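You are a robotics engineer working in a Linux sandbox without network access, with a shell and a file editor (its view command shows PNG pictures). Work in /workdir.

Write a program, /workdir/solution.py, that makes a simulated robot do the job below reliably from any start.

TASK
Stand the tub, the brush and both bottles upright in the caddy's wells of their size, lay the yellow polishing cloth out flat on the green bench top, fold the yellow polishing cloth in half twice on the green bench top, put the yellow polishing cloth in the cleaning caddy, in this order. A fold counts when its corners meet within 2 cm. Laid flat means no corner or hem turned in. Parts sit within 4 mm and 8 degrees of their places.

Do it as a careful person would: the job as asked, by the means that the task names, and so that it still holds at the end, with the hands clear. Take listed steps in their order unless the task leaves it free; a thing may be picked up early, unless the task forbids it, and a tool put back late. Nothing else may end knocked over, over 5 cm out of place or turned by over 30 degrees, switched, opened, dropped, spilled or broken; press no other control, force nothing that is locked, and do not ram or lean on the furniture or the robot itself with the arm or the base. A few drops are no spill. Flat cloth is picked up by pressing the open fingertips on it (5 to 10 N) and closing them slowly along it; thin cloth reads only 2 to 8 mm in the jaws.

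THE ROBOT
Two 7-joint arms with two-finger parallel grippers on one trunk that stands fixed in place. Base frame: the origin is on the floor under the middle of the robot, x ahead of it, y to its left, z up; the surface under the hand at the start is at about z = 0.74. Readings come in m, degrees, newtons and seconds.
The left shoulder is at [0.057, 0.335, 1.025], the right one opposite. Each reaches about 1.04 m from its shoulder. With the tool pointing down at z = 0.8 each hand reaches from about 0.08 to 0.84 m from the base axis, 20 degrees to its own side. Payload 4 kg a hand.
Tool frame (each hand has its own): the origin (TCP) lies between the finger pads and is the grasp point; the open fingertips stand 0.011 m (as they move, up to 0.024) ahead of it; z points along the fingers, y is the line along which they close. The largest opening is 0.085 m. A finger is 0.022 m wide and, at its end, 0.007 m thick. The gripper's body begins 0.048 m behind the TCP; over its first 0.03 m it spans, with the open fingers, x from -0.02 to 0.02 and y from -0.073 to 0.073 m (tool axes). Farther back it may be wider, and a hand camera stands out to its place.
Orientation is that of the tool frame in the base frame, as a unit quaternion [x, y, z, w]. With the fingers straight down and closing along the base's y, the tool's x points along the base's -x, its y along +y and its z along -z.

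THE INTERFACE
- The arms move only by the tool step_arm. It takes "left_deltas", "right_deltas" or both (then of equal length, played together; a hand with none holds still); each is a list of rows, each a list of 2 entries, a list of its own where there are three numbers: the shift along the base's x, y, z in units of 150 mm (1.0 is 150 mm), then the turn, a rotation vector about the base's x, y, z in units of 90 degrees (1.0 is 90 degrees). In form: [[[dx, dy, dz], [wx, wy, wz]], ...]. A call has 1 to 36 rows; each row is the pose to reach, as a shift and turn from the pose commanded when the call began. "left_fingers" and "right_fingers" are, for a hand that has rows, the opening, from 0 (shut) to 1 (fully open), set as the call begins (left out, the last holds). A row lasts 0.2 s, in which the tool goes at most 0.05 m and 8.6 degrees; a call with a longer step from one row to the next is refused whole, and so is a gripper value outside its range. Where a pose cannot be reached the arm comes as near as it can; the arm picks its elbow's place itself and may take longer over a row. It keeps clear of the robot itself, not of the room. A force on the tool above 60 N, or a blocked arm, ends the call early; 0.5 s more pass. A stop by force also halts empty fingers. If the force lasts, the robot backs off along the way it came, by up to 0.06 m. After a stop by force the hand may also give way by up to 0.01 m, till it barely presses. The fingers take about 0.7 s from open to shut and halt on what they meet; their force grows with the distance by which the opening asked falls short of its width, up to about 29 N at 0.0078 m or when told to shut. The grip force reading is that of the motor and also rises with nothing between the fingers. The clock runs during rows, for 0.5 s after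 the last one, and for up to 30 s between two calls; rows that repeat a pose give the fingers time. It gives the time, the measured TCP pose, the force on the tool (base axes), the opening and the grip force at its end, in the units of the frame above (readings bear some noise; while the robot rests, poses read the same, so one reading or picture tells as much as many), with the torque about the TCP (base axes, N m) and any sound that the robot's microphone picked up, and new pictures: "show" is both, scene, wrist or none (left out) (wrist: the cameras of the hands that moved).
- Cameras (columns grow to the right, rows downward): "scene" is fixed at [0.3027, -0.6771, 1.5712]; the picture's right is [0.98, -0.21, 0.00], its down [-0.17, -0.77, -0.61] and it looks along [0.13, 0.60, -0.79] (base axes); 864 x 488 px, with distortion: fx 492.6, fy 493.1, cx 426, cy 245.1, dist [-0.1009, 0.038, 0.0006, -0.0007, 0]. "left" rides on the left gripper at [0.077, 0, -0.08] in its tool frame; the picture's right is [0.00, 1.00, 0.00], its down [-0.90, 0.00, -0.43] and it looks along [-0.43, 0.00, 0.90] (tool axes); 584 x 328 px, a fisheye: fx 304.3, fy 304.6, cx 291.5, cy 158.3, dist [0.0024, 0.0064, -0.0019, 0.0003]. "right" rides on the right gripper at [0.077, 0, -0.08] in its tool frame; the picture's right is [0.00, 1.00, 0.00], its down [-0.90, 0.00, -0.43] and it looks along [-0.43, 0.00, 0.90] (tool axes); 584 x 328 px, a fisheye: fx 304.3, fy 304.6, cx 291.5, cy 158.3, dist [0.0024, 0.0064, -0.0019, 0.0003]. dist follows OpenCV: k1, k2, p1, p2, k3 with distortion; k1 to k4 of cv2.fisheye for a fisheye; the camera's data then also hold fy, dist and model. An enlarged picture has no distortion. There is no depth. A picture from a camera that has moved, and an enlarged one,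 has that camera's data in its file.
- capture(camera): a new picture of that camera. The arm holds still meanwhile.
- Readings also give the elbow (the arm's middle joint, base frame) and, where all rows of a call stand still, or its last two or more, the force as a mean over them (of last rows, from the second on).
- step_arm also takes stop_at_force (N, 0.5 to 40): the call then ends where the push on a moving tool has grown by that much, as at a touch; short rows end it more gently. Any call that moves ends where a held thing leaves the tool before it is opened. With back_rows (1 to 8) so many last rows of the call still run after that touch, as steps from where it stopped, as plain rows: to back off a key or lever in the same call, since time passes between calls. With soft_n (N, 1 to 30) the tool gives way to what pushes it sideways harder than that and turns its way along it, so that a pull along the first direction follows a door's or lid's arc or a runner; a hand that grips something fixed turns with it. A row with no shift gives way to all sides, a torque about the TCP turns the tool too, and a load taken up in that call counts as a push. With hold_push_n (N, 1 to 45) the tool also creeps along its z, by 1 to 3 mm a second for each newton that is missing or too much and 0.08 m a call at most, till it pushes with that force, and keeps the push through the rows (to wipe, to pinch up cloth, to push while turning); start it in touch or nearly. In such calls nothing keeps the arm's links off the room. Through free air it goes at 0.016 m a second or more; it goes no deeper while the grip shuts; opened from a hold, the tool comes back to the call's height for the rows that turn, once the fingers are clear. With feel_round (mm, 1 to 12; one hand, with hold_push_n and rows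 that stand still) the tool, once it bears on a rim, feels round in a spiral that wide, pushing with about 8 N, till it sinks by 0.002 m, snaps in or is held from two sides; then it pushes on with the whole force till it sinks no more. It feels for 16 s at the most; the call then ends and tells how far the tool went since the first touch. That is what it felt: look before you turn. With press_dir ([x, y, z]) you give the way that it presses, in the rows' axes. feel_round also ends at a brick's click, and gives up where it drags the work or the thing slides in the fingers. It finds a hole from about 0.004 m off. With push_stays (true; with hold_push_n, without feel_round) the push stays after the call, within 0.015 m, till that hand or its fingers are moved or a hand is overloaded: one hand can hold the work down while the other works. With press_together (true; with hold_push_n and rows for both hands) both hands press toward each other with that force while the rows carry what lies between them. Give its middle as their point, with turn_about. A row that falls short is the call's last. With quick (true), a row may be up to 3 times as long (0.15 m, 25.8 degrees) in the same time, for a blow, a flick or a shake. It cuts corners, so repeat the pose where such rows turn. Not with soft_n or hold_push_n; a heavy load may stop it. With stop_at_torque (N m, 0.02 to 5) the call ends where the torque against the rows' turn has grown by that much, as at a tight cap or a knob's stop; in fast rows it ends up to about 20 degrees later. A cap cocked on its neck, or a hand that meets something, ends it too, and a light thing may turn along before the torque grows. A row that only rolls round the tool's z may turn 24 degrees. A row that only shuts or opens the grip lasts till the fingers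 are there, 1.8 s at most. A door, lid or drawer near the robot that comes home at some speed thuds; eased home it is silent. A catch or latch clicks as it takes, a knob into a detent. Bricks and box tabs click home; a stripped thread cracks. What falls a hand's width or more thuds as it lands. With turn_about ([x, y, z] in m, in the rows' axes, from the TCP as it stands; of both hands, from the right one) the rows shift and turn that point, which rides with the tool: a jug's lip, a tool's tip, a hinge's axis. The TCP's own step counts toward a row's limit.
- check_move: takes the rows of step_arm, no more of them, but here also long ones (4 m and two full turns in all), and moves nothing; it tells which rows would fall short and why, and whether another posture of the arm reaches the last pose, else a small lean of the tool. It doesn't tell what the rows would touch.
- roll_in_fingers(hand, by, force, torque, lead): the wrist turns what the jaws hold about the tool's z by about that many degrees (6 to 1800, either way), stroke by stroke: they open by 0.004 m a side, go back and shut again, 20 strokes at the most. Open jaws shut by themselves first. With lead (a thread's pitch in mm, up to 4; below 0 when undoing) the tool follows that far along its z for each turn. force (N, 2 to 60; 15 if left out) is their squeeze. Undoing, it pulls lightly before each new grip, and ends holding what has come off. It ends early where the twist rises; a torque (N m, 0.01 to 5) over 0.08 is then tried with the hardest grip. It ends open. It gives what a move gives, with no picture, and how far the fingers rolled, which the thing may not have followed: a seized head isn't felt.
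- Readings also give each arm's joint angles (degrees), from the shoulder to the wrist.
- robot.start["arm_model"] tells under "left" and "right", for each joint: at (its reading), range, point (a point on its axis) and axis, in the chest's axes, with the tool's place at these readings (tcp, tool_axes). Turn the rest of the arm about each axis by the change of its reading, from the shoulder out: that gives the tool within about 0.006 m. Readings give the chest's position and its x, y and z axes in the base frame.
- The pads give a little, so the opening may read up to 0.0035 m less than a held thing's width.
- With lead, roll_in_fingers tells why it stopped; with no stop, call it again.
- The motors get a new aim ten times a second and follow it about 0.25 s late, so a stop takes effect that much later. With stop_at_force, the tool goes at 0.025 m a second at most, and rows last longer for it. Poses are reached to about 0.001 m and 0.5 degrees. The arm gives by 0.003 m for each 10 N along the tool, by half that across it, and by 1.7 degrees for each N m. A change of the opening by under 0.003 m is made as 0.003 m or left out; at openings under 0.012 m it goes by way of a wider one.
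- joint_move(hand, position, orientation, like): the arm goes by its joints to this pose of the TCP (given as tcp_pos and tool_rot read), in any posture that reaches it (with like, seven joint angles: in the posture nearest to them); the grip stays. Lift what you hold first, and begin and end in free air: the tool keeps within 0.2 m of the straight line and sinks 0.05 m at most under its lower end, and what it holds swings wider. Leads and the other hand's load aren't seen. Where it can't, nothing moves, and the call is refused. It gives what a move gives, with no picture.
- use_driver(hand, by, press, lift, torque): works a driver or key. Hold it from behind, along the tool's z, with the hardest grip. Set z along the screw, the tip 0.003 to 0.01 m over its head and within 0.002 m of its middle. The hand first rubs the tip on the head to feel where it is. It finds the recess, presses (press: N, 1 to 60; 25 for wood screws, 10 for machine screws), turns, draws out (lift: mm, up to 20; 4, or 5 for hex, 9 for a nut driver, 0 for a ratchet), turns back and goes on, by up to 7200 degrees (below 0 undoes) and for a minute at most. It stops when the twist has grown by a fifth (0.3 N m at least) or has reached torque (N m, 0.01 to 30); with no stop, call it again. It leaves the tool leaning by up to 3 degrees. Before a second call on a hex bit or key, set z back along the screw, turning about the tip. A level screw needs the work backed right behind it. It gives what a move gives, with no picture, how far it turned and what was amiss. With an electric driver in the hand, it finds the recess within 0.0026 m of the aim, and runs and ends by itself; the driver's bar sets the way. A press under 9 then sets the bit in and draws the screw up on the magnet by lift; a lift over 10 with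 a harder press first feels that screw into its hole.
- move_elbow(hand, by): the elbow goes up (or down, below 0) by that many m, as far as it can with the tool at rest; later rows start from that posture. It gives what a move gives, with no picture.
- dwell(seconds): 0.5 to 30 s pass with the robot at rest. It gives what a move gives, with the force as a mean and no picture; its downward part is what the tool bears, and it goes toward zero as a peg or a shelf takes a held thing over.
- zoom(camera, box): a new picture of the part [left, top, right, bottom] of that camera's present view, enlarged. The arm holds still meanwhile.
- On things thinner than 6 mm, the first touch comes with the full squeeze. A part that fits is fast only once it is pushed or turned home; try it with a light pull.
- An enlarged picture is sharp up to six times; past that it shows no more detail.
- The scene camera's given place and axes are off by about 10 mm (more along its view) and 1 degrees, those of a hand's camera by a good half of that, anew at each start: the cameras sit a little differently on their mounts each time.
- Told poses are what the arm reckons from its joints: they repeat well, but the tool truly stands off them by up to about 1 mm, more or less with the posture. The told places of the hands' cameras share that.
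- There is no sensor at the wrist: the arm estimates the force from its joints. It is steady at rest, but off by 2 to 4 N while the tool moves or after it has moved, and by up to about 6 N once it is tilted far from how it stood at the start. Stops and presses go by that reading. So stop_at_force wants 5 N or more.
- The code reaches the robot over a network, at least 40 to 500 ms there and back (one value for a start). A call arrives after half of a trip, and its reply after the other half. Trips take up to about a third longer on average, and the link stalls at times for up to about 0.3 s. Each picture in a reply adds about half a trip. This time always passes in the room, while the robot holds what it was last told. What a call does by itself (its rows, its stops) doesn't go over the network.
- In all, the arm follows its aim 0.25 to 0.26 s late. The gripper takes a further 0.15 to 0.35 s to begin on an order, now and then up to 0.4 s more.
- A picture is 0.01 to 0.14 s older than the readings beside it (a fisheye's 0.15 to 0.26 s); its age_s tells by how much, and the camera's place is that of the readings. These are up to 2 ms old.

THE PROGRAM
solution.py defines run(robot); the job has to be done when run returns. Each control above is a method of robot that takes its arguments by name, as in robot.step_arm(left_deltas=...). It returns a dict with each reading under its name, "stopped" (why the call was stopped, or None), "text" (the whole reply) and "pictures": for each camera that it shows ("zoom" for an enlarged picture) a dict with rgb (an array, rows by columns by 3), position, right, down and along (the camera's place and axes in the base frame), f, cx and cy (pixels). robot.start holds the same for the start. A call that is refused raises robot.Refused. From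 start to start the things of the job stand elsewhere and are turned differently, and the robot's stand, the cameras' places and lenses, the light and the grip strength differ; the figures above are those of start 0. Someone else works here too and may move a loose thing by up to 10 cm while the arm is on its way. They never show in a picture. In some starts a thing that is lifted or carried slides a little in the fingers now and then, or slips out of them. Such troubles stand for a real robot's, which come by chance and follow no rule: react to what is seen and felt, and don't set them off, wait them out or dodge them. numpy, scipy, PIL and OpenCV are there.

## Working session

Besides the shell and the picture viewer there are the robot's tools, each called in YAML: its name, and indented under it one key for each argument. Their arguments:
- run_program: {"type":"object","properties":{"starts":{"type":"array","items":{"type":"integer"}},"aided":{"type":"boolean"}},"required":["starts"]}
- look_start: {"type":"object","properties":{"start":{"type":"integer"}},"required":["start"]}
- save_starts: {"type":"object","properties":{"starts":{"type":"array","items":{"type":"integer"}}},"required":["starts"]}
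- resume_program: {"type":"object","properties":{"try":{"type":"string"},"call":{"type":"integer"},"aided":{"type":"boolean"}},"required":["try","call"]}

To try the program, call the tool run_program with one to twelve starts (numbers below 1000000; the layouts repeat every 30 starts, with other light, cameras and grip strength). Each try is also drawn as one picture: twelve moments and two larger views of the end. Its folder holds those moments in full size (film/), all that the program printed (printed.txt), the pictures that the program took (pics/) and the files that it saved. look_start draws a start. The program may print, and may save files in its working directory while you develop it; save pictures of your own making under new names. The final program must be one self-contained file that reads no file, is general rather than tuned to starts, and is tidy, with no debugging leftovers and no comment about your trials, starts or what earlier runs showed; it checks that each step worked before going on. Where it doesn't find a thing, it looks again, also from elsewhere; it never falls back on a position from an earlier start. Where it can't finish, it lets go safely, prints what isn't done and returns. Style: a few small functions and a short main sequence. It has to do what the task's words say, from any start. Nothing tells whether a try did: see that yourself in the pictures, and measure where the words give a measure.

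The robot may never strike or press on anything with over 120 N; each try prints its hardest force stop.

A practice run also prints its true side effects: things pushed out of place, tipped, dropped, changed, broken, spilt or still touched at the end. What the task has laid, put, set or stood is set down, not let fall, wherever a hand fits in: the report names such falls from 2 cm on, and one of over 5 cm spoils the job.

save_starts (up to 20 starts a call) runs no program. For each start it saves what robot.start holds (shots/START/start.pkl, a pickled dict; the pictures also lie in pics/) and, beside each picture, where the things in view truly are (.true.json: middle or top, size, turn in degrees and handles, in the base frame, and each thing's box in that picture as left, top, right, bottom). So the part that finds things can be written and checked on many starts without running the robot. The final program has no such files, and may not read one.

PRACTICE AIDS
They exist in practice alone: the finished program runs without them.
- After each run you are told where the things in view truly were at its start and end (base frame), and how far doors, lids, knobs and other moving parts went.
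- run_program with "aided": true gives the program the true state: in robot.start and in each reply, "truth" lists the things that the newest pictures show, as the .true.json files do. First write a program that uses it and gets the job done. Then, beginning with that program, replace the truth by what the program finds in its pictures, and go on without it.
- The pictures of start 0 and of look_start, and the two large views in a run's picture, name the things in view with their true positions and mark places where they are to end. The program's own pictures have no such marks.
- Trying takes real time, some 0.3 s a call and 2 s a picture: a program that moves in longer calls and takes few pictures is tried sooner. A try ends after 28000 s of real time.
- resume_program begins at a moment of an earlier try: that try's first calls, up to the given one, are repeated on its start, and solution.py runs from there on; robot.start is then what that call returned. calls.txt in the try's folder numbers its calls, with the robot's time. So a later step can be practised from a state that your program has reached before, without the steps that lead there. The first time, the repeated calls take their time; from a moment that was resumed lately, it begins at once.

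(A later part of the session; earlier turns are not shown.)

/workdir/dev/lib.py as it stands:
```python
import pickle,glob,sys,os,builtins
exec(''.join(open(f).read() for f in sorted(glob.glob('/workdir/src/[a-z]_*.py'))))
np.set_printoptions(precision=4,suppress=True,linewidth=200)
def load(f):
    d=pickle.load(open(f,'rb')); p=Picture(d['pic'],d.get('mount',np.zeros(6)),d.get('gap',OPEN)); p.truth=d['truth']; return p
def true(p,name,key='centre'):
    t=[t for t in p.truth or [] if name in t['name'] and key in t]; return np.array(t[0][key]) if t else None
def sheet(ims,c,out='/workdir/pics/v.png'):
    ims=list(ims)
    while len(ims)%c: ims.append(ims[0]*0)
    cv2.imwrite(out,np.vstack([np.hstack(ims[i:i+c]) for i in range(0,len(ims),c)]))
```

```bash
cd /workdir && wc -l src/*.py && cat src/f_cloth.py
```

```text
   75 src/a_head.py
  218 src/b_pic.py
  137 src/c_rig.py
  142 src/d_items.py
   76 src/e_outline.py
  356 src/f_cloth.py
   19 src/z_main.py
 1023 total
# ---------------------------------------------------------------- handling cloth

def free_spot(picture, near):
    """Middle of the free stretch of bench, right of the caddy, that the cloth is worked on."""
    points = grid(np.array([0.5, -0.1]), 0.6, 0.005)
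    other = picture.clear * (1 - picture.mask("bench")) * (1 - cv2.dilate(np.uint8(cloth_mask(picture)), np.ones((13, 13))))
    other = cv2.morphologyEx(picture.sample(np.float32(other), points, BENCH), cv2.MORPH_OPEN, np.ones((3, 3)))
    free = (cv2.dilate(other, np.ones((81, 83))) < 0.5) & (points[..., 0] > 0.488) & (points[..., 1] < -0.06)
    return points[peak(points @ [-3, 1] - 9 * ~free)] if free.any() else near


def survey(rig, closest, z):
    """With the hands clear, the outline of the whole cloth from right above it. Also finds the free spot anew."""
    around, distance = rig.spot, 0.58
    rig.rise()
    for look in range(4):
        hand = HANDS[int(around[1] < 0.05)]
        rig.park(OTHER[hand])
        rig.swing(hand, viewpoint(hand, around, distance))
        outline, whole = search(rig, hand, around, lambda picture: trace_cloth(picture, z), "cloth", distance)
        if look == 0:
            rig.spot = free_spot(rig.picture, rig.spot)
        centre = (outline.min(axis=0) + outline.max(axis=0)) / 2
        if whole and norm(centre - around) < 0.08 and distance <= closest:
            break
        around, distance = centre, closest if whole else 0.6
        closest = max(closest, distance) if look else closest
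    return outline


def grip(hand, xy, heading, period=None):
    """A pose on the bench with both fingertips level; with a period, at the equivalent heading that is easiest."""
    return reachable(hand, pose(xy, BENCH, nearest(heading, easy_heading(hand, xy), period) if period else heading), True)


def raised(q, z):
    """The grip with the fingertips' lowest edge this much higher."""
    return q + (z + 0.011 * abs(np.sin(np.radians(q[4])))) * UP


def pinch(rig, grips, gap=0.04, push=7, thickness=0.0045, aside=None):
    """Press the open fingertips on the cloth, shut them along it and lift the pleats a little.

    With `aside`, each hand comes down so far off its place and slides in, under any fold that overhangs it.
    """
    down = {hand: raised(q, thickness - 0.013 * (gap / OPEN) ** 2.6) for hand, q in grips.items()}
    off = {hand: q + np.r_[aside[hand], 0.003, 0, 0, 0] for hand, q in down.items()} if aside else down
    rig.move({hand: [q + min(rig.pose[hand][2] - q[2], 0.16) * UP, q + 0.02 * UP, q] for hand, q in off.items()}, gap=gap, step=0.045)
    if aside:
        rig.move({hand: [q + 0.003 * UP, q] for hand, q in down.items()}, step=0.008)
    if any(norm(rig.pose[hand][:2] - q[:2]) > 0.006 for hand, q in down.items()):
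        raise Trouble("a hand did not reach the cloth")
    rig.shift(grips, hold_push_n=push, press_dir=[0, 0, -1], wait=3)
    for _ in range(2):          # a pleat that buckles can end the call early
        with suppress(Trouble):
            rig.shift(grips, hold_push_n=push, press_dir=[0, 0, -1], gap=0)
            break
    with suppress(Trouble):
        rig.shift(grips, [0, 0, 0.012], gap=0)
    print("RESULT   pinched", [rig.gap(hand) for hand in grips])  # DEV
    if min(rig.gap(hand) for hand in grips) < 0.001:
        raise Trouble("a pinch took no cloth")


def middle(rig):
    return (rig.pose["left"][:2] + rig.pose["right"][:2]) / 2


def carry(rig, way, line=None, slack=0.0, **options):
    """Take the point between the hands through (x, y, z, lean along x, lean along y).

    On the way to the second point the hands wheel round it, till the left lies toward the azimuth `line`.
    """
    arm = rig.pose["left"][:2] - middle(rig)
    turn = 0 if line is None else nearest(line - azimuth(arm), 0, 360)
    way = [np.r_[point, np.zeros(5 - len(point)), turn * (k > 0)] for k, point in enumerate(way)]
    if turn:
        way[1:2] = np.linspace(way[0], way[1], int(abs(turn) // 12) + 2)[1:]
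    rig.move({hand: [leaned(pose(p[:2] + side * (norm(arm) - slack / 2) * unit(azimuth(arm) + p[5]), p[2],
                                 rig.pose[hand][3] + p[5]), p[3:5]) for p in way]
              for hand, side in SIDES.items()}, **options)


def drag(rig, end, toward, hang, travel, leans, height, **options):
    """Lay hanging cloth down by drawing it over the bench, while the fingers trail by the first and last lean."""
    profile = ((0, hang + 0.05), (0, hang + 0.012), (0.3, hang - 0.012), (0.5, 0.8 * hang),
               (0.8, hang / 4 + height / 2), (0.94, height + 0.008), (1, height))
    carry(rig, [(*(end - toward * travel * (1 - part)), BENCH + z, *(-toward * np.interp(part, [0.3, 0.9], leans)))
                for part, z in profile], **options)


def trail(rig, hand):
    """Let the cloth hang from this hand alone, and lay it lengthwise across the free spot."""
    rig.shift([OTHER[hand]], gap=0.04)
    rig.park(OTHER[hand])
    start, end, held = rig.spot - [0.14, 0], rig.spot + [0.17, 0], rig.pose[hand]
    heading = nearest(90, easy_heading(hand, end))
    high = [leaned(q, 30 * direction(q[:2] - SHOULDER[hand][:2])) for q in (pose(held[:2], 1.2, held[3]), pose(start, 1.2, heading))]
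    rig.move({hand: [*high, pose(end, BENCH + 0.02, heading)]})
    rig.shift([hand], gap=0.04)
    rig.drawn = 1


def let_go(rig):
    """After a mishap, lay down any cloth that is still held, and open the hands."""
    for hand in HANDS[::-1]:
        if 0.0005 < rig.gap(hand) < 0.018 and rig.pose[hand][2] > BENCH + 0.045:
            with suppress(Trouble):
                trail(rig, hand)
    with suppress(Trouble):
        rig.shift(HANDS, gap=0.04)


# ---------------------------------------------------------------- spreading

# Pinches at a corner: place along and inside the hem that is to hang between the hands, heading from it, and cost.
CORNER_GRIPS = {"left": ((0.009, 0.013, 0, 0), (0.009, 0.013, 180, 2e-4), (0.013, 0.009, 90, 4e-4), (0.013, 0.009, 270, 6e-4)),
                "right": ((0.026, 0.012, -90, 0), (0.026, 0.012, 90, 18e-4))}


def hand_points(q):
    return tcp(q) + rotation(q).apply([(0, 0.055, -0.07), (0, 0, -0.07), (0, -0.055, -0.07), (0.077, 0, -0.09)])


def feasible(rig, grips):
    """Whether the arms reach these grips, with the hands clear of each other and of the caddy."""
    points = [hand_points(q) for q in grips.values()]
    return (all(norm(a[:, None] - b).min() > 0.058 for a, b in combinations(points, 2))
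            and np.vstack(points)[:, 1].max() < rig.spot[1] + 0.2
            and all(abs(q[4]) < 35 and abs(q[3] - easy_heading(hand, q[:2])) < 155 and in_reach(hand, q) for hand, q in grips.items()))


def corner_pairs(outline):
    """All pairs of corners, the one for the left hand first."""
    return [sorted(pair, key=lambda corner: -corner.place @ unit(65)) for pair in combinations(find_corners(outline), 2)]


def corner_grips(hand, corner):
    """Pinches at the corner: their cost, their pose, and the heading at which the hem points to the other hand."""
    hem = azimuth(corner.inward) - 45
    for along, inside, skew, cost in CORNER_GRIPS[hand]:
        q = grip(hand, corner.place + along * unit(hem) + inside * unit(hem + 90), hem + skew, 360)
        yield cost + 5e-5 * abs(q[4]), q, nearest(skew - 90 * SIDES[hand], q[3], 360)


def best_corners(rig, outline):
    """Grips on the two neatest corners that may end one hem, the headings to hang them at, and the corners; or None."""
    options = []
    for a, b in corner_pairs(outline):
        length = norm(a.place - b.place)
        cost = a.flaw + b.flaw + 0.02 * length + 0.1 * (length < 0.11) + 0.002 * (a.place[1] - b.place[1] < 0.4 * length)
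        for pair in product(corner_grips("left", a), corner_grips("right", b)):
            costs, grips, headings = zip(*pair)
            options.append((cost + sum(costs), *(dict(zip(HANDS, both)) for both in (grips, headings, (a, b)))))
    return next((option[1:] for option in sorted(options, key=lambda option: option[0]) if feasible(rig, option[1])), None)


def trailing_hem(rig, outline):
    """Grips on both ends of the hem that trailed when the cloth was last laid, if it is mostly open and that hem straight."""
    if cv2.contourArea(np.float32(outline)) < 0.75 * SIDE ** 2:
        return None
    for a, b in corner_pairs(outline):
        along, length = direction(a.place - b.place), norm(a.place - b.place)
        path = abs(nearest(a.index - b.index, 0, len(outline))) * 0.001
        inward = across(along) * np.sign(across(along) @ (a.inward + b.inward))
        if SIDE - 0.04 < length and path < min(1.08 * length, SIDE + 0.02) and inward[0] * rig.drawn > 0.7:
            for inset in (0.014, 0.029, 0.044):
                grips = {"left": grip("left", a.place - inset * along + 0.013 * inward, azimuth(along) - 180, 360),
                         "right": grip("right", b.place + 0.014 * along + 0.013 * inward, azimuth(along), 360)}
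                if feasible(rig, grips):
                    return grips


def skim(rig, by, lean=(0, 0)):
    """Move both hands along the bench, just over the cloth."""
    z = BENCH + 0.0055 + 0.02 * np.sin(np.radians(norm(lean)))
    rig.move({hand: reachable(hand, leaned(pose(q[:2] + by, z, q[3]), lean), True) for hand, q in rig.pose.items()}, step=0.01)


def lay_out(rig, centre, way, hang, lean):
    """Lay the hanging cloth down round a place, drawing it away from the robot (way 1) or toward it (-1), and let go."""
    toward = np.array([way, 0])
    end = centre + toward * (SIDE / 2 - 0.012)
    drag(rig, end, toward, hang, abs(end[0] - np.clip(end[0] - 0.4 * way, 0.22, 0.74)), (30 * (way < 0), -lean), 0.022)
    skim(rig, -0.004 * toward, lean * toward)
    rig.shift(HANDS, gap=0.04, wait=1)
    rig.drawn = way


def fetch(rig, outline):
    """Take the cloth with one hand, well clear of the caddy's walls and items, and trail it across the free spot."""
    locate_caddy(rig)
    inside = outline + 0.025 * direction(outline.mean(axis=0) - outline)
    local = rig.caddy.local(inside)
    clear = inside[((np.abs(local) - CADDY / 2).max(axis=1) > 0.07) | (np.abs(local - COMPARTMENT).max(axis=1) < 0.05)]
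    if not len(clear):
        raise Trouble("there is no safe place to take the cloth")
    xy = clear[np.random.choice(np.argsort(norm(clear - rig.spot))[:len(clear) // 2 + 1])]
    hand = HANDS[int(xy[1] < 0)]
    rig.park(OTHER[hand])
    pinch(rig, {hand: grip(hand, xy, rig.caddy.turn + 90, 180)}, thickness=0.012)
    trail(rig, hand)


def stretch(rig, span):
    """Draw the hands that far apart, or till the cloth is taut. Returns half their distance."""
    arm = rig.pose["left"][:2] - middle(rig)
    by = np.r_[max(span / 2 - norm(arm), 0) * direction(arm), 0, 0, 0, 0]
    rig.move({hand: rig.pose[hand] + side * by for hand, side in SIDES.items()}, step=0.005, stop_at_force=6)
    return norm(rig.pose["left"][:2] - middle(rig))


def shake_out(rig, plan):
    """Lift the cloth by two corners, draw them apart and lay it down."""
    grips, headings, corners = plan
    pinch(rig, grips, aside={hand: -0.018 * corner.inward for hand, corner in corners.items()})
    carry(rig, [(*middle(rig), 0.9), (*rig.spot, 1.1)])
    half = stretch(rig, 0.21) - 0.005
    rig.move({hand: pose(rig.spot + [0, side * half], 1.1, np.clip(headings[hand], *easy_heading(hand, rig.spot) + [-125, 125]))
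              for hand, side in SIDES.items()})
    stretch(rig, 0.24)
    lay_out(rig, rig.spot - [0, 0.02], 1, 0.25, 0)
    skim(rig, (0.045, 0))


def draw_flat(rig, grips):
    """Lift the cloth by one hem and lay it down the other way than last time."""
    pinch(rig, grips)
    carry(rig, [(*middle(rig), 0.9), (*rig.spot, 1.1)], 90, slack=0.002)
    lay_out(rig, rig.spot, -rig.drawn, 0.28, 15)
    rig.shift(HANDS, [0, 0, 0.04], step=0.015)


# ---------------------------------------------------------------- folding and stowing

SPINE = 70                      # the way that the first fold comes to face


def fold_once(rig, quad):
    """Lift the cloth by its middle line, so that the halves hang together, and lay them down."""
    left, right = quad.facing(90).reshape(2, 2, 2).mean(axis=1)
    along = direction(right - left)
    pinch(rig, {"left": grip("left", left + 0.0155 * along, azimuth(along)),
                "right": grip("right", right - 0.0155 * along, azimuth(along))})
    toward, end, top = unit(SPINE), rig.spot + [0.015, 0.095], BENCH + 0.19
    carry(rig, [(*middle(rig), top), (*(end - 0.26 * toward), top, *(-20 * toward))], SPINE + 90, slack=0.002, step=0.025, wait=2)
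    drag(rig, end, toward, 0.14, 0.26, (20, 0), 0.014, step=0.02)
    rig.shift(HANDS, gap=0.025)
    rig.move({hand: np.r_[q[:3] - rotation(q).apply([0, 0, 0.07]), q[3:]] for hand, q in rig.pose.items()}, step=0.02)


def near_end(quad, depth, inset):
    """Grips side by side, so deep in the folded cloth's near end, and the way from there to its far end."""
    far, left, right, _ = quad.facing(SPINE)
    toward = direction(far - left)
    centre, arm = (left + right) / 2 + depth * toward, (across(toward) @ (left - right) / 2 - inset) * across(toward)
    return {hand: grip(hand, centre + side * arm, azimuth(toward) + 90 * side) for hand, side in SIDES.items()}, toward


def sight_corner(rig, expected, within):
    """Where the right camera sees the corner that is expected about there."""
    traced = trace_cloth(rig.look("right"), BENCH + 0.003)
    places = [corner.place for corner in find_corners(traced[0])] if traced else []
    print("RESULT   aim", [np.int32(1000 * (place - expected)).tolist() for place in places if norm(place - expected) < .06])  # DEV
    return next((place for place in places if norm(place - expected) < within), expected)


def stroke(rig, hem, toward):
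    """With shut fingers, brush the pleats that were left standing over and down to the hem."""
    def along(*way):
        return {hand: [raised(grip(hand, hem + by * toward + (0.072 * side - 0.7 * min(by + 0.045, 0)) * across(toward), rig.pose[hand][3]), z)
                       for by, z in way] for hand, side in SIDES.items()}

    rig.move(along((-0.105, 0.05)), gap=0, wait=2)
    rig.move(along((-0.095, 0.014), (-0.045, 0.013), (-0.018, 0.0105), (0, 0.0085), (0.003, 0.0075), (0.003, 0.003), (0.003, 0.003),
                   (0.003, 0.05)), step=0.008)


def fold_again(rig, quad):
    """Take both layers at the strip's near end and turn them over onto its far end."""
    grips, toward = near_end(quad, 0.0175, 0.017)
    near, far = quad.facing(SPINE)[2:]
    rig.move({hand: [q + 0.16 * UP, q + 0.06 * UP] for hand, q in grips.items()}, gap=0.042, wait=2)
    error = np.r_[sight_corner(rig, near, 0.012) - near, 0, 0, 0, 0]
    pinch(rig, {hand: leaned(q + error, 4 * toward) for hand, q in grips.items()}, 0.042, 12, 0.005)
    arc = ((0.024, 0.054), (0.072, 0.09), (0.144, 0.09), (0.204, 0.054))
    carry(rig, [(*(middle(rig) + by * toward), BENCH + z) for by, z in arc], step=0.02, wait=1)
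    tail = 0.045 - 0.6 * rig.gap("right")  # of cloth in the jaws; a tight pleat holds more than a loose one
    right = sight_corner(rig, far - 0.017 * toward, 0.03) - tail * toward + 0.0145 * across(toward)
    end = middle(rig) + right - rig.pose["right"][:2]
    carry(rig, [(*end, BENCH + 0.02)], step=0.02)
    rig.shift(HANDS, gap=0.06, wait=2)
    rig.shift(HANDS, [0, 0, 0.045], step=0.015, wait=2)
    stroke(rig, end + 0.044 * toward, toward)


def over_caddy(rig, along, z, aside):
    """A point for carry over the compartment, leaning aside so and ahead as much as the right arm needs."""
    xy, far = rig.caddy.place(along, 0.046), unit(rig.caddy.turn)
    right = pose(xy - norm(rig.pose["right"][:2] - middle(rig)) * across(far), BENCH + z)
    leans = [ahead * far + aside * across(far) for ahead in range(50)]
    return np.r_[xy, right[2], next((lean for lean in leans if in_reach("right", leaned(right, lean))), leans[-1])]


def stow(rig, quad):
    """Take the cloth by its last fold and draw it into the compartment over the far wall, which combs the layers even."""
    locate_caddy(rig)
    pinch(rig, near_end(quad, 0.0295, 0.018)[0], 0.07, 14, 0.009)
    way = [over_caddy(rig, *point) for point in ((0.125, 0.23, 8), (0.15, 0.18, 8), (0.15, 0.126, 8), (0.09, 0.11, 8),
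                                                 (0.044, 0.06, 0), (0.02, 0.026, -8), (0.012, 0.014, -8))]
    way[-1][2] += 0.02 * np.sin(np.radians(way[-1][3]))
    carry(rig, [(*middle(rig), way[0][2]), *way[:2]], rig.caddy.turn + 90, step=0.03, wait=2)
    carry(rig, way[2:], step=0.015)
    rig.look("right")  # DEV
    rig.shift(HANDS, gap=0.04, wait=2)
    rig.shift(HANDS, [0, 0, 0.016], step=0.01)
    rig.shift(HANDS, [*(-0.05 * unit(rig.caddy.turn)), 0], step=0.01)


# ---------------------------------------------------------------- the cloth from heap to caddy

def rectangle(outline, short, long):
    """The outline's quad if it is a neat rectangle of that size, which turned-in corners or uneven layers spoil."""
    quad = fit_quad(outline)
    return quad if np.abs(np.sort(quad.sides) - [short, short, long, long]).max() < 0.015 and quad.flaws.max() < 0.012 else None


def is_stowed(rig, outline):
    locate_caddy(rig)
    print("RESULT   in caddy", *(np.int32(f(rig.caddy.local(outline) - COMPARTMENT, axis=0) * 1000) for f in (np.min, np.max)))  # DEV
    return np.abs(rig.caddy.local(outline) - COMPARTMENT).max() < 0.125 and fit_quad(outline).sides.max() < SIDE / 2 + 0.05


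def stow_cloth(rig):
    """Look at the cloth after each step; go on if the step worked, and else go back as far as need be."""
    last, repeats = 0, -1
    for _ in range(24):
        outline = survey(rig, 0.58 if last < 4 else 0.36, BENCH + (0.003, 0.003, 0.003, 0.006, 0.008, 0.012)[last])
        quad = fit_quad(outline); print("RESULT after", last, rig.robot.n, np.int32(quad.sides * 1000), np.int32(quad.flaws * 1000), rig.robot.cloth())  # DEV
        if last == 5 and is_stowed(rig, outline):
            return
        steps = [(fetch, outline), (shake_out, best_corners(rig, outline)), (draw_flat, trailing_hem(rig, outline)),
                 (fold_once, rectangle(outline, SIDE, SIDE)), (fold_again, rectangle(outline, SIDE / 2, SIDE)),
                 (stow, rectangle(outline, SIDE / 2, SIDE / 2))]
        ready = [k for k, (_, plan) in enumerate(steps[:last + 2]) if plan is not None and (k != last or repeats < 2)]
        stage = max(ready, default=0)
        last, repeats = stage, (repeats + 1) * (stage == last)
        step, plan = steps[stage]
        try:
            step(rig, plan)
        except (Trouble, rig.robot.Refused) as trouble:
            print("Trying again:", trouble)
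            let_go(rig)
    raise Trouble("the cloth's steps kept failing")
```

```bash
cd /workdir && cat src/z_main.py src/a_head.py src/c_rig.py; for s in 8 4 14; do echo == $s; grep -n "RESULT\|Trying\|TEXT" runs/051_start$s/log.txt | cut -c1-300; done
```

```text
# ---------------------------------------------------------------- the job

def run(robot):
    rig = Rig(robot)
    to_do = ["standing the items in their wells", "laying out, folding and stowing the cloth"]
    try:
        for hand in HANDS:
            rig.park(hand)
        for hand in HANDS[::-1]:
            calibrate(rig, hand)
        stow_items(rig)
        to_do.pop(0)
        stow_cloth(rig)
        print("The items stand in their wells and the folded cloth lies in the caddy.")
    except (Trouble, robot.Refused) as trouble:
        print(f"Not done: {'; '.join(to_do)} ({trouble}).")
    with suppress(Trouble, robot.Refused):
        let_go(rig)
        rig.rise()
"""Stow four items in the caddy's wells, then spread, fold and stow the polishing cloth."""
from contextlib import suppress
from functools import cached_property
from itertools import combinations, product
from typing import NamedTuple

import cv2
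import numpy as np
from scipy.ndimage import gaussian_filter1d, minimum_filter1d
from scipy.optimize import least_squares
from scipy.spatial.transform import Rotation


class Item(NamedTuple):
    name: str
    radius: float
    height: float
    body: float         # height of the coloured part
    well: float         # place of its well along the caddy's row


TUB = Item("tub", 0.0216, 0.072, 0.072, 0.0755)
SPRAY = Item("spray bottle", 0.0162, 0.096, 0.072, 0.0115)
BRUSH = Item("brush", 0.0121, 0.073, 0.042, -0.0425)
DROPPER = Item("dropper bottle", 0.0097, 0.070, 0.046, -0.0885)
ITEMS = (TUB, DROPPER, BRUSH, SPRAY)  # the tallest goes last, so that it is in no one's way

BENCH = 0.74                    # height of the bench top
FLOOR = BENCH + 0.004           # floor of the tray, the wells and the compartment
RIM = BENCH + 0.028             # top of the caddy
CADDY = np.array([0.216, 0.292])  # along and across the row of wells
COMPARTMENT = np.array([0, 0.034])  # its middle, from the caddy's
PLAY = 0.0011                   # by which a well's radius exceeds its item's
SIDE = 0.31                     # of the square cloth
COLOURS = {"bench": (143, 165, 125), "grey": (105, 98, 90), "wood": (150, 115, 85), "cloth": (215, 165, 55),
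           TUB.name: (78, 115, 80), SPRAY.name: (70, 92, 115), BRUSH.name: (142, 66, 54), DROPPER.name: (180, 106, 46)}

HANDS = ("left", "right")
SIDES = {"left": 1, "right": -1}
OTHER = {"left": "right", "right": "left"}
SHOULDER = {"left": np.array([0.057, 0.335, 1.025]), "right": np.array([0.057, -0.335, 1.025])}
OPEN = 0.085                    # largest opening of the jaws
TIP = 0.024                     # from the TCP to the shut fingertips


class Trouble(Exception):
    """A step did not work."""


# ---------------------------------------------------------------- plane geometry

def unit(degrees):
    return np.array([np.cos(np.radians(degrees)), np.sin(np.radians(degrees))])


def azimuth(v):
    return np.degrees(np.arctan2(v[1], v[0]))


def norm(v):
    return np.linalg.norm(v, axis=-1)


def direction(v):
    return v / norm(v)[..., None]


def across(v):
    return np.array([-v[1], v[0]])


def nearest(angle, to, period=180):
    return (angle - to + period / 2) % period - period / 2 + to


# ---------------------------------------------------------------- arms
# A pose is [x, y, z, heading, pitch, roll] of the shut fingertips, in m and degrees. The heading is
# the azimuth of the camera's side; pitch leans the fingers toward it, roll to the left of it.

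UP = np.array([0, 0, 1.0, 0, 0, 0])
DOWN = Rotation.from_euler("x", np.pi)
ELBOW_OUT = [-15, 35, -40, 90, 25, 70, 0]
PARK = {"left": np.array([0.45, 0.5, 1.02, 0, 0, 0]), "right": np.array([0.45, -0.5, 1.02, 0, 0, 0])}


def pose(xy, z, heading=0.0, pitch=0.0, roll=0.0):
    return np.array([*xy, z, heading, pitch, roll], float)


def rotation(q):
    return Rotation.from_euler("ZXY", [q[3], q[5], -q[4]], degrees=True) * DOWN


def tcp(q):
    return q[:3] - rotation(q).apply([0, 0, TIP])


def leaned(q, lean):
    """The pose with its fingers leaned further by a horizontal vector, in degrees."""
    return q + [0, 0, 0, 0, np.dot(lean, unit(q[3])), np.dot(lean, unit(q[3] + 90))]


def in_reach(hand, q):
    wrist = q[:3] - rotation(q).apply([0, 0, 0.3335])
    return 0.27 <= norm(wrist - SHOULDER[hand]) <= 0.708


def easy_heading(hand, xy):
    """The heading at which the wrist's last joint is in the middle of its range."""
    return azimuth(xy - SHOULDER[hand][:2]) - 25 * SIDES[hand]


LEANS = sorted(np.arange(-45, 45.1, 0.5), key=abs)


def reachable(hand, q, level=False):
    """The pose, leaned as little as the arm needs; with level, both fingertips stay equally high."""
    along = unit(q[3]) if level else direction(q[:2] - SHOULDER[hand][:2])
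    return next((t for t in (leaned(q, a * along) for a in LEANS) if in_reach(hand, t)), q)


def viewpoint(hand, xy, distance, heading=0.0, pitch=17.5):
    """A pose from which the hand's camera sees a place on the bench, clear of the fingers."""
    for lean in LEANS:
        q = leaned(pose((0, 0), 0, heading, pitch), lean * direction(xy - SHOULDER[hand][:2]))
        q[:3] = np.r_[xy, BENCH] - rotation(q).apply(distance * np.array([-0.3, 0, 0.954]) + [0.077, 0, -0.08 - TIP])
        if in_reach(hand, q):
            break
    return q


class Rig:
    """The robot, moved through poses, and what it knows of the bench."""

    def __init__(self, robot):
        self.robot = robot
        self.pose = {hand: np.zeros(6) for hand in HANDS}
        self.mount = {hand: np.zeros(6) for hand in HANDS}
        self.picture = self.caddy = None
        self.spot = np.array([0.49, -0.2])  # middle of the free place for the cloth
        self.drawn = 1                      # 1 or -1: the cloth was last drawn away from the robot or toward it
        self.note(robot.start)

    def note(self, reply):
        self.reply = reply
        for hand in HANDS:
            turn = Rotation.from_quat(reply[hand + "_tool_rot"])
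            heading, roll, pitch = (turn * DOWN).as_euler("ZXY", degrees=True)
            tip = reply[hand + "_tcp_pos"] + turn.apply([0, 0, TIP])
            self.pose[hand] = np.array([*tip, nearest(heading, self.pose[hand][3], 360), -pitch, roll])

    def gap(self, hand):
        return self.reply[hand + "_finger_gap"]

    def pace(self, ways, step):
        """Evenly paced poses along each hand's way, as many for each hand."""
        ways = {hand: np.vstack([self.pose[hand], way]) for hand, way in ways.items()}
        legs = np.diff(list(ways.values()), axis=1)
        counts = np.ceil(np.maximum(norm(legs[..., :3]) / step, norm(legs[..., 3:]) / 5.5).max(axis=0) + 1e-6)
        return {hand: [q for a, b, n in zip(way, way[1:], counts) for q in np.linspace(a, b, int(n) + 1)[1:]] for hand, way in ways.items()}

    def move(self, ways, gap=None, step=0.04, wait=0, **options):
        """Take hands through their poses together. Tells whether a move with stop_at_force met something."""
        ways = {hand: [q if np.array_equal(q, self.pose[hand]) else reachable(hand, q) for q in way] for hand, way in self.pace(ways, step).items()}
        rows = {hand: way + way[-1:] * wait for hand, way in self.pace(ways, 0.046).items()}
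        for first in range(0, len(next(iter(rows.values()))), 36):
            for hand, way in rows.items():
                start, part = self.pose[hand], way[first:first + 36]
                turns = [(rotation(q) * rotation(start).inv()).as_rotvec() / (np.pi / 2) for q in part]
                options[hand + "_deltas"] = [[list((tcp(q) - tcp(start)) / 0.15), list(w)] for q, w in zip(part, turns)]
                if gap is not None:
                    options[hand + "_fingers"] = min(gap / OPEN, 1.0)
                self.pose[hand] = part[-1]
            self.note(self.robot.step_arm(**options))
            if self.reply["stopped"] and "stop_at_force" in options:
                return True
            short = max(norm(self.pose[hand][:3] - way[:first + 36][-1][:3]) for hand, way in rows.items())
            if self.reply["stopped"] or ("out of reach" in self.reply["text"] and short > 0.012):
                raise Trouble(self.reply["stopped"] or "a pose was out of reach")
        return False

    def shift(self, hands, by=(0, 0, 0), **options):
        return self.move({hand: self.pose[hand] + [*by, 0, 0, 0] for hand in hands}, **options)

    def rise(self, hands=HANDS, z=0.93):
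        low = [hand for hand in hands if self.pose[hand][2] < z - 0.005]
        if low:
            self.move({hand: self.pose[hand] + (z - self.pose[hand][2]) * UP for hand in low})

    def swing(self, hand, q):
        """Go to a pose in free air by the joints, which unwinds the arm's posture."""
        self.rise([hand])
        try:
            reply = self.robot.joint_move(hand=hand, position=list(tcp(q)), orientation=list(rotation(q).as_quat()), like=ELBOW_OUT)
        except self.robot.Refused:
            return self.move({hand: q})
        self.pose[hand] = q
        self.note(reply)

    def park(self, hand):
        if norm(self.pose[hand][:3] - PARK[hand][:3]) > 0.02:
            self.swing(hand, PARK[hand])

    def look(self, hand, q=None, wait=1, **options):
        """The picture of the hand's camera, from that pose if one is given."""
        if q is not None:
            with suppress(Trouble):
                self.move({hand: q}, wait=wait, **options)
        self.picture = Picture(self.robot.capture(camera=hand)["pictures"][hand], self.mount[hand], self.gap(hand))
        return self.picture


== 8
3:RESULT variant {}
10:RESULT after 0 2 [168 219 214  51] [25 26 21 19] TRUE open 0.25 top 0.803 edges [125, 94, 188, 138] diag [157, 213] z [0, 0, 0, 0]
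16:RESULT   pinched [0.0016, 0.0027]
30:RESULT after 1 3 [262 278 303 261] [ 2  6 10  8] TRUE open 0.78 top 0.766 edges [314, 249, 206, 275] diag [341, 387] z [0, 10, 0, 0]
35:RESULT   pinched [0.0036, 0.0024]
46:RESULT after 2 4 [259 308 277 309] [3 3 7 3] TRUE open 0.87 top 0.76 edges [310, 258, 304, 218] diag [377, 398] z [0, 19, 2, 0]
53:RESULT   pinched [0.0108, 0.0027]
58:   TEXT ["stopped in row 3 (right hand): the force on the tool changed by as much as was asked; the commanded pose now lies on the row's line, as far along as the tool got"]
68:RESULT after 1 5 [262 308 237 311] [ 9  6  4 10] TRUE open 0.8 top 0.77 edges [307, 174, 301, 239] diag [403, 325] z [0, 11, 1, 0]
74:RESULT   pinched [0.002, 0.002]
79:   TEXT ["stopped in row 4 (right hand): the force on the tool changed by as much as was asked; the commanded pose now lies on the row's line, as far along as the tool got"]
89:RESULT after 1 6 [220 308 271 251] [ 8  6  5 11] TRUE open 0.7 top 0.77 edges [249, 142, 309, 234] diag [341, 324] z [0, 0, 0, 16]
95:RESULT   pinched [0.0024, 0.0032]
109:RESULT after 1 7 [256 290 285 234] [10  4  5 11] TRUE open 0.74 top 0.776 edges [219, 258, 252, 242] diag [353, 332] z [0, 12, 33, 8]
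118:RESULT   pinched [0.002]
126:RESULT after 0 9 [145 208 126 254] [22 29 17 12] TRUE open 0.31 top 0.785 edges [36, 104, 86, 145] diag [173, 70] z [0, 13, 0, 0]
132:RESULT   pinched [0.0032, 0.0024]
135:   TEXT ["stopped in row 6 (left hand): the force on the tool changed by as much as was asked; the commanded pose now lies on the row's line, as far along as the tool got"]
138:   TEXT ["stopped in row 5 (left hand): the force on the tool changed by as much as was asked; the commanded pose now lies on the row's line, as far along as the tool got"]
148:RESULT after 1 10 [159 201 312 264] [15 12 33 31] TRUE open 0.54 top 0.779 edges [132, 185, 292, 188] diag [277, 262] z [25, 0, 0, 1]
154:RESULT   pinched [0.0024, 0.004]
157:   TEXT ["stopped in row 3 (left hand): the force on the tool changed by as much as was asked; the commanded pose now lies on the row's line, as far along as the tool got"]
160:   TEXT ["stopped in row 3 (right hand): the force on the tool changed by as much as was asked; the commanded pose now lies on the row's line, as far along as the tool got"]
== 4
3:RESULT variant {}
10:RESULT after 0 2 [172 225 219  45] [26 29 23 20] TRUE open 0.25 top 0.803 edges [125, 94, 188, 138] diag [157, 213] z [0, 0, 0, 0]
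12:   TEXT ['left hand out of reach, approached as far as the arm can: row 21 (row 21: the arm would meet the other arm; short by 0.01 m and 2.0 degrees)']
13:Trying again: a pose was out of reach
23:RESULT after 1 4 [169 221 217  50] [23 27 22 20] TRUE open 0.25 top 0.803 edges [125, 94, 188, 138] diag [157, 213] z [0, 0, 0, 0]
29:RESULT   pinched [0.0021, 0.0024]
49:RESULT after 1 7 [301 301 312 311] [ 8  3  6 14] TRUE open 0.96 top 0.758 edges [311, 313, 307, 284] diag [443, 416] z [1, 0, 2, 0]
54:RESULT   pinched [0.0024, 0.0024]
65:RESULT after 2 8 [315 310 309 312] [3 9 5 6] TRUE open 0.99 top 0.752 edges [308, 310, 305, 311] diag [442, 430] z [0, 0, 8, 0]
70:RESULT   pinched [0.0028, 0.0028]
80:RESULT after 3 9 [311 154 321 157] [1 6 4 2] TRUE open 0.51 top 0.756 edges [7, 313, 6, 315] diag [319, 309] z [10, 1, 3, 10]
83:RESULT   aim [[2, 6]]
88:RESULT   pinched [0.0077, 0.0028]
92:RESULT   aim [[4, 3]]
107:RESULT after 4 15 [157 158 158 157] [2 3 3 1] TRUE open 0.27 top 0.758 edges [5, 9, 3, 13] diag [9, 12] z [2, 9, 10, 0]
115:RESULT   pinched [0.0059, 0.0119]
133:RESULT after 5 21 [164 141 157 140] [5 4 2 1] TRUE open 0.22 top 0.777 edges [5, 11, 10, 8] diag [4, 10] z [27, 33, 29, 27]
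== 14
3:RESULT variant {}
10:RESULT after 0 2 [169 223 220  50] [23 32 22 20] TRUE open 0.25 top 0.803 edges [125, 94, 188, 138] diag [157, 213] z [0, 0, 0, 0]
12:   TEXT ['left hand out of reach, approached as far as the arm can: row 22 (row 22: the arm would meet the other arm; short by 0.013 m and 1.0 degrees)']
13:Trying again: a pose was out of reach
23:RESULT after 1 4 [169 222 217  51] [24 28 21 20] TRUE open 0.25 top 0.803 edges [125, 94, 188, 138] diag [157, 213] z [0, 0, 0, 0]
25:   TEXT ['left hand out of reach, approached as far as the arm can: row 21 (row 21: the arm would meet the other arm; short by 0.005 m and 1.0 degrees)']
26:Trying again: a pose was out of reach
36:RESULT after 1 6 [169 221 217  53] [24 27 21 20] TRUE open 0.25 top 0.803 edges [125, 94, 188, 138] diag [157, 213] z [0, 0, 0, 0]
42:RESULT   pinched [0.002, 0.0024]
56:RESULT after 1 7 [286 289 318 312] [ 5  4  9 13] TRUE open 0.92 top 0.772 edges [315, 315, 282, 256] diag [412, 411] z [0, 0, 31, 0]
61:RESULT   pinched [0.0024, 0.0024]
72:RESULT after 2 8 [314 310 310 312] [4 7 7 4] TRUE open 1.0 top 0.754 edges [309, 314, 305, 306] diag [439, 433] z [0, 0, 11, 0]
77:RESULT   pinched [0.0024, 0.0027]
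87:RESULT after 3 9 [156 311 156 321] [1 1 9 5] TRUE open 0.52 top 0.756 edges [8, 318, 4, 312] diag [319, 311] z [3, 0, 1, 2]
90:RESULT   aim [[3, 3]]
95:RESULT   pinched [0.0092, 0.0048]
99:RESULT   aim [[0, -5]]
114:RESULT after 4 15 [163 157 156 160] [2 2 4 4] TRUE open 0.27 top 0.76 edges [7, 11, 8, 16] diag [17, 14] z [4, 14, 16, 2]
122:RESULT   pinched [0.0077, 0.006]
140:RESULT after 5 21 [173 140 155 133] [6 5 6 2] TRUE open 0.22 top 0.779 edges [7, 7, 14, 22] diag [18, 14] z [38, 36, 24, 37]
```

```bash
cd /workdir && cat dev/aft.py && ls runs/051_start8 runs/051_start8/pics | head -50 && sed -n 1,30p runs/051_start4/log.txt | cut -c1-400
```

```text
# aft.py run start:idx,... [half] -> rectified views (x up) at 'RESULT after' looks
exec(open('/workdir/dev/lib.py').read()); import re
ims=[]; half=float(sys.argv[3]) if len(sys.argv)>3 else .2; W=int(sys.argv[4]) if len(sys.argv)>4 else 400
for spec in sys.argv[2].split(','):
    s,idx=spec.split(':'); d=f'/workdir/runs/{sys.argv[1]}_start{s}'; A=re.findall(r'RESULT after (\d) (\d+)',open(d+'/log.txt').read())
    for i in (range(len(A)) if idx=='*' else map(int,idx.split('+'))):
        p=load(glob.glob(f'{d}/{int(A[i][1]):03d}_*.pkl')[0]); o=trace_cloth(p,.743)[0]; c=(o.min(0)+o.max(0))/2; st=2*half/W
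        g=grid(c,half,st)[::-1,::-1][:W,:W]; im=np.uint8(np.clip(p.sample(p.rgb,g,.743),0,255))[:,:,::-1].copy(); px=lambda xy:(int((c[1]+half-xy[1])/st),int((c[0]+half-xy[0])/st))
        C=true(p,'cloth','own_corners')
        if C is not None:
            for k,q in enumerate(C): cv2.circle(im,px(q),2,(0,0,255),-1); cv2.putText(im,str(k),px(q),0,.5,(255,0,0),1)
        cv2.putText(im,f'{s}:{i} after {A[i][0]}',(4,14),0,.5,(0,0,255),1); ims.append(im)
sheet(ims,int(sys.argv[5]) if len(sys.argv)>5 else 4)
runs/051_start8:
001_search.pkl
002_search.pkl
003_search.pkl
004_search.pkl
005_search.pkl
006_search.pkl
007_search.pkl
008_search.pkl
009_search.pkl
010_search.pkl
calls.txt
film
film.png
log.txt
pics
printed.txt
solution.py

runs/051_start8/pics:
000_left.json
000_left.png
000_right.json
000_right.png
000_scene.json
000_scene.png
007_right.json
007_right.png
011_right.json
011_right.png
036_right.json
036_right.png
055_right.json
055_right.png
079_right.json
079_right.png
101_right.json
101_right.png
123_right.json
123_right.png
126_left.json
126_left.png
141_right.json
141_right.png
161_right.json
161_right.png
#1 6s t=7.2 ['swing', 'quick_start'] j | l [0.45   0.5003 1.0439] F[1.8,-0.1,0.4] g85.1/0 q[-35,18,-15,87,5,77,19]
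#2 13s t=14.3 ['swing', 'quick_start'] j | r [ 0.4499 -0.5002  1.0441] F[-0.9,0.0,1.9] g85.1/0 q[-34,17,-14,87,4,76,20]
RESULT variant {}
#3 17s t=17.4 ['swing', 'survey'] j | r [ 0.44   -0.2003  1.2204] F[0.1,0.8,1.0] g85.1/0 q[-24,4,-53,75,12,88,-27]
#4 18s t=19.0 ['search', 'survey'] s | r [ 0.4402 -0.1993  1.2206] F[-0.2,0.2,1.0] g85.1/0 q[-25,4,-53,75,11,87,-26]
#5 pic 1 right ['search', 'survey'] [[0.462, -0.36, 0.741], [0.472, -0.266, 0.741], [0.305, -0.354, 0.741], [0.391, -0.463, 0.741]] 0.803 0.25
#6 23s t=22.5 ['swing', 'survey'] j | r [ 0.3421 -0.3635  1.2202] F[0.4,2.0,0.6] g85.1/0 q[-16,-15,-4,90,-4,89,12]
#7 26s t=24.0 ['search', 'survey'] s | r [ 0.3435 -0.3631  1.2214] F[0.4,0.3,0.8] g85.1/0 q[-16,-15,-3,89,-5,88,12]
#8 pic 2 right ['search', 'survey'] [[0.462, -0.36, 0.741], [0.472, -0.266, 0.741], [0.305, -0.354, 0.741], [0.391, -0.463, 0.741]] 0.803 0.25
RESULT after 0 2 [172 225 219  45] [26 29 23 20] TRUE open 0.25 top 0.803 edges [125, 94, 188, 138] diag [157, 213] z [0, 0, 0, 0]
#9 35s t=30.5 ['pinch', 'shake_out'] s | l [ 0.2957 -0.3426  0.9332] F[1.1,0.8,0.1] g40.3/0 q[72,60,-20,34,34,83,-93] | r [ 0.3983 -0.4529  0.929 ] F[-0.5,-0.5,2.1] g39.5/0 q[-41,18,-26,112,9,53,-30]
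   TEXT ['left hand out of reach, approached as far as the arm can: row 21 (row 21: the arm would meet the other arm; short by 0.01 m and 2.0 degrees)']
Trying again: a pose was out of reach
#10 37s t=31.3 ['let_go', 'stow_cloth'] s | l [ 0.296  -0.3424  0.9334] F[0.3,0.6,-1.2] g40.3/0 q[72,60,-20,34,34,83,-93] | r [ 0.3983 -0.4529  0.9291] F[-0.3,-0.8,2.3] g39.5/0 q[-41,17,-26,112,9,53,-30]
#11 38s t=32.3 ['rise', 'survey'] s | l [ 0.2962 -0.3421  0.9529] F[0.9,0.3,1.0] g40.3/0 q[72,58,-20,34,34,84,-93] | r [ 0.3985 -0.4527  0.9545] F[-1.4,0.8,-0.2] g39.5/0 q[-41,15,-26,109,8,58,-29]
#12 44s t=38.7 ['swing', 'park'] j | l [0.45   0.5001 1.0446] F[3.3,-0.1,0.8] g40.3/0 q[-35,18,-15,87,5,77,19]
#13 47s t=40.9 ['swing', 'survey'] j | r [ 0.4402 -0.2899  1.2211] F[0.6,-0.3,1.7] g39.5/0 q[-19,-2,-25,78,1,86,-6]
#14 49s t=43.0 ['search', 'survey'] s | r [ 0.44   -0.29    1.2203] F[-0.7,0.5,2.6] g85.1/0 q[-19,-2,-25,79,1,86,-6]
#15 pic 3 right ['search', 'survey'] [[0.462, -0.36, 0.741], [0.472, -0.266, 0.741], [0.305, -0.354, 0.741], [0.391, -0.463, 0.741]] 0.803 0.25
#16 52s t=45.0 ['swing', 'survey'] j | r [ 0.3424 -0.3626  1.2203] F[1.3,1.8,1.3] g85.1/0 q[-17,-15,-4,89,-5,89,12]
#17 54s t=46.4 ['search', 'survey'] s | r [ 0.3438 -0.3624  1.2204] F[0.7,1.8,1.0] g85.1/0 q[-17,-15,-4,89,-5,89,12]
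#18 pic 4 right ['search', 'survey'] [[0.462, -0.36, 0.741], [0.472, -0.266, 0.741], [0.305, -0.354, 0.741], [0.391, -0.463, 0.741]] 0.803 0.25
RESULT after 1 4 [169 221 217  50] [23 27 22 20] TRUE open 0.25 top 0.803 edges [125, 94, 188, 138] diag [157, 213] z [0, 0, 0, 0]
#19 64s t=52.8 ['pinch', 'shake_out'] s | l [ 0.3055 -0.3557  0.7696] F[0.9,0.0,0.4] g40.3/0 q[62,74,-36,34,35,72,1] | r [ 0.3985 -0.4533  0.7703] F[-0.3,-0.5,2.3] g40.3/0 q[-21,35,-1,123,3,22,-24]
#20 70s t=54.3 ['pinch', 'shake_out'] s | l [ 0.3172 -0.3415  0.7673] F[1.0,-0.8,1.0] g40.3/0 q[60,74,-36,36,35,72,2] | r [ 0.3983 -0.4355  0.7665] F[0.7,-1.1,1.3] g40.3/0 q[-19,35,-2,124,2,21,-25]
#21 75s t=55.7 ['pinch', 'shake_out'] s | l [ 0.3178 -0.3426  0.7641] F[2.4,0.6,5.6] g40.9/1 q[60,74,-35,36,35,72,2] | r [ 0.3981 -0.4356  0.7636] F[-1.4,-1.3,6.6] g40.3/0 q[-19,36,-2,124,2,21,-25]
#22 83s t=57.3 ['pinch', 'shake_out'] s | l [ 0.3182 -0.3434  0.7665] F[1.9,0.6,7.0] g2.1/33 q[60,74,-35,35,35,72,2] | r [ 0.3994 -0.4356  0.7653] F[0.2,1.1,6.3] g2.4/33 q[-19,35,-2,124,2,21,-25]
#23 86s t=58.1 ['pinch', 'shake_out'] s | l [ 0.3175 -0.3412  0.7721] F[2.1,-0.4,-0.3] g2.1/33 q[60,74,-35,35,34,73,2] | r [ 0.398  -0.4356  0.7755] F[-1.3,1.1,1.4] g2.4/33 q[-19,34,-2,124,2,23,-25]
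RESULT   pinched [0.0021, 0.0024]
#24 100s t=60.9 ['carry', 'shake_out'] s | l [ 0.4459 -0.2367  1.1224] F[1.1,0.9,-0.4] g2.1/32 q[45,45,-40,34,31,87,17] | r [ 0.5299 -0.3365  1.1229] F[0.1,-0.1,1.0] g2.4/33 q[-4,22,-5,65,2,93,-42]
```

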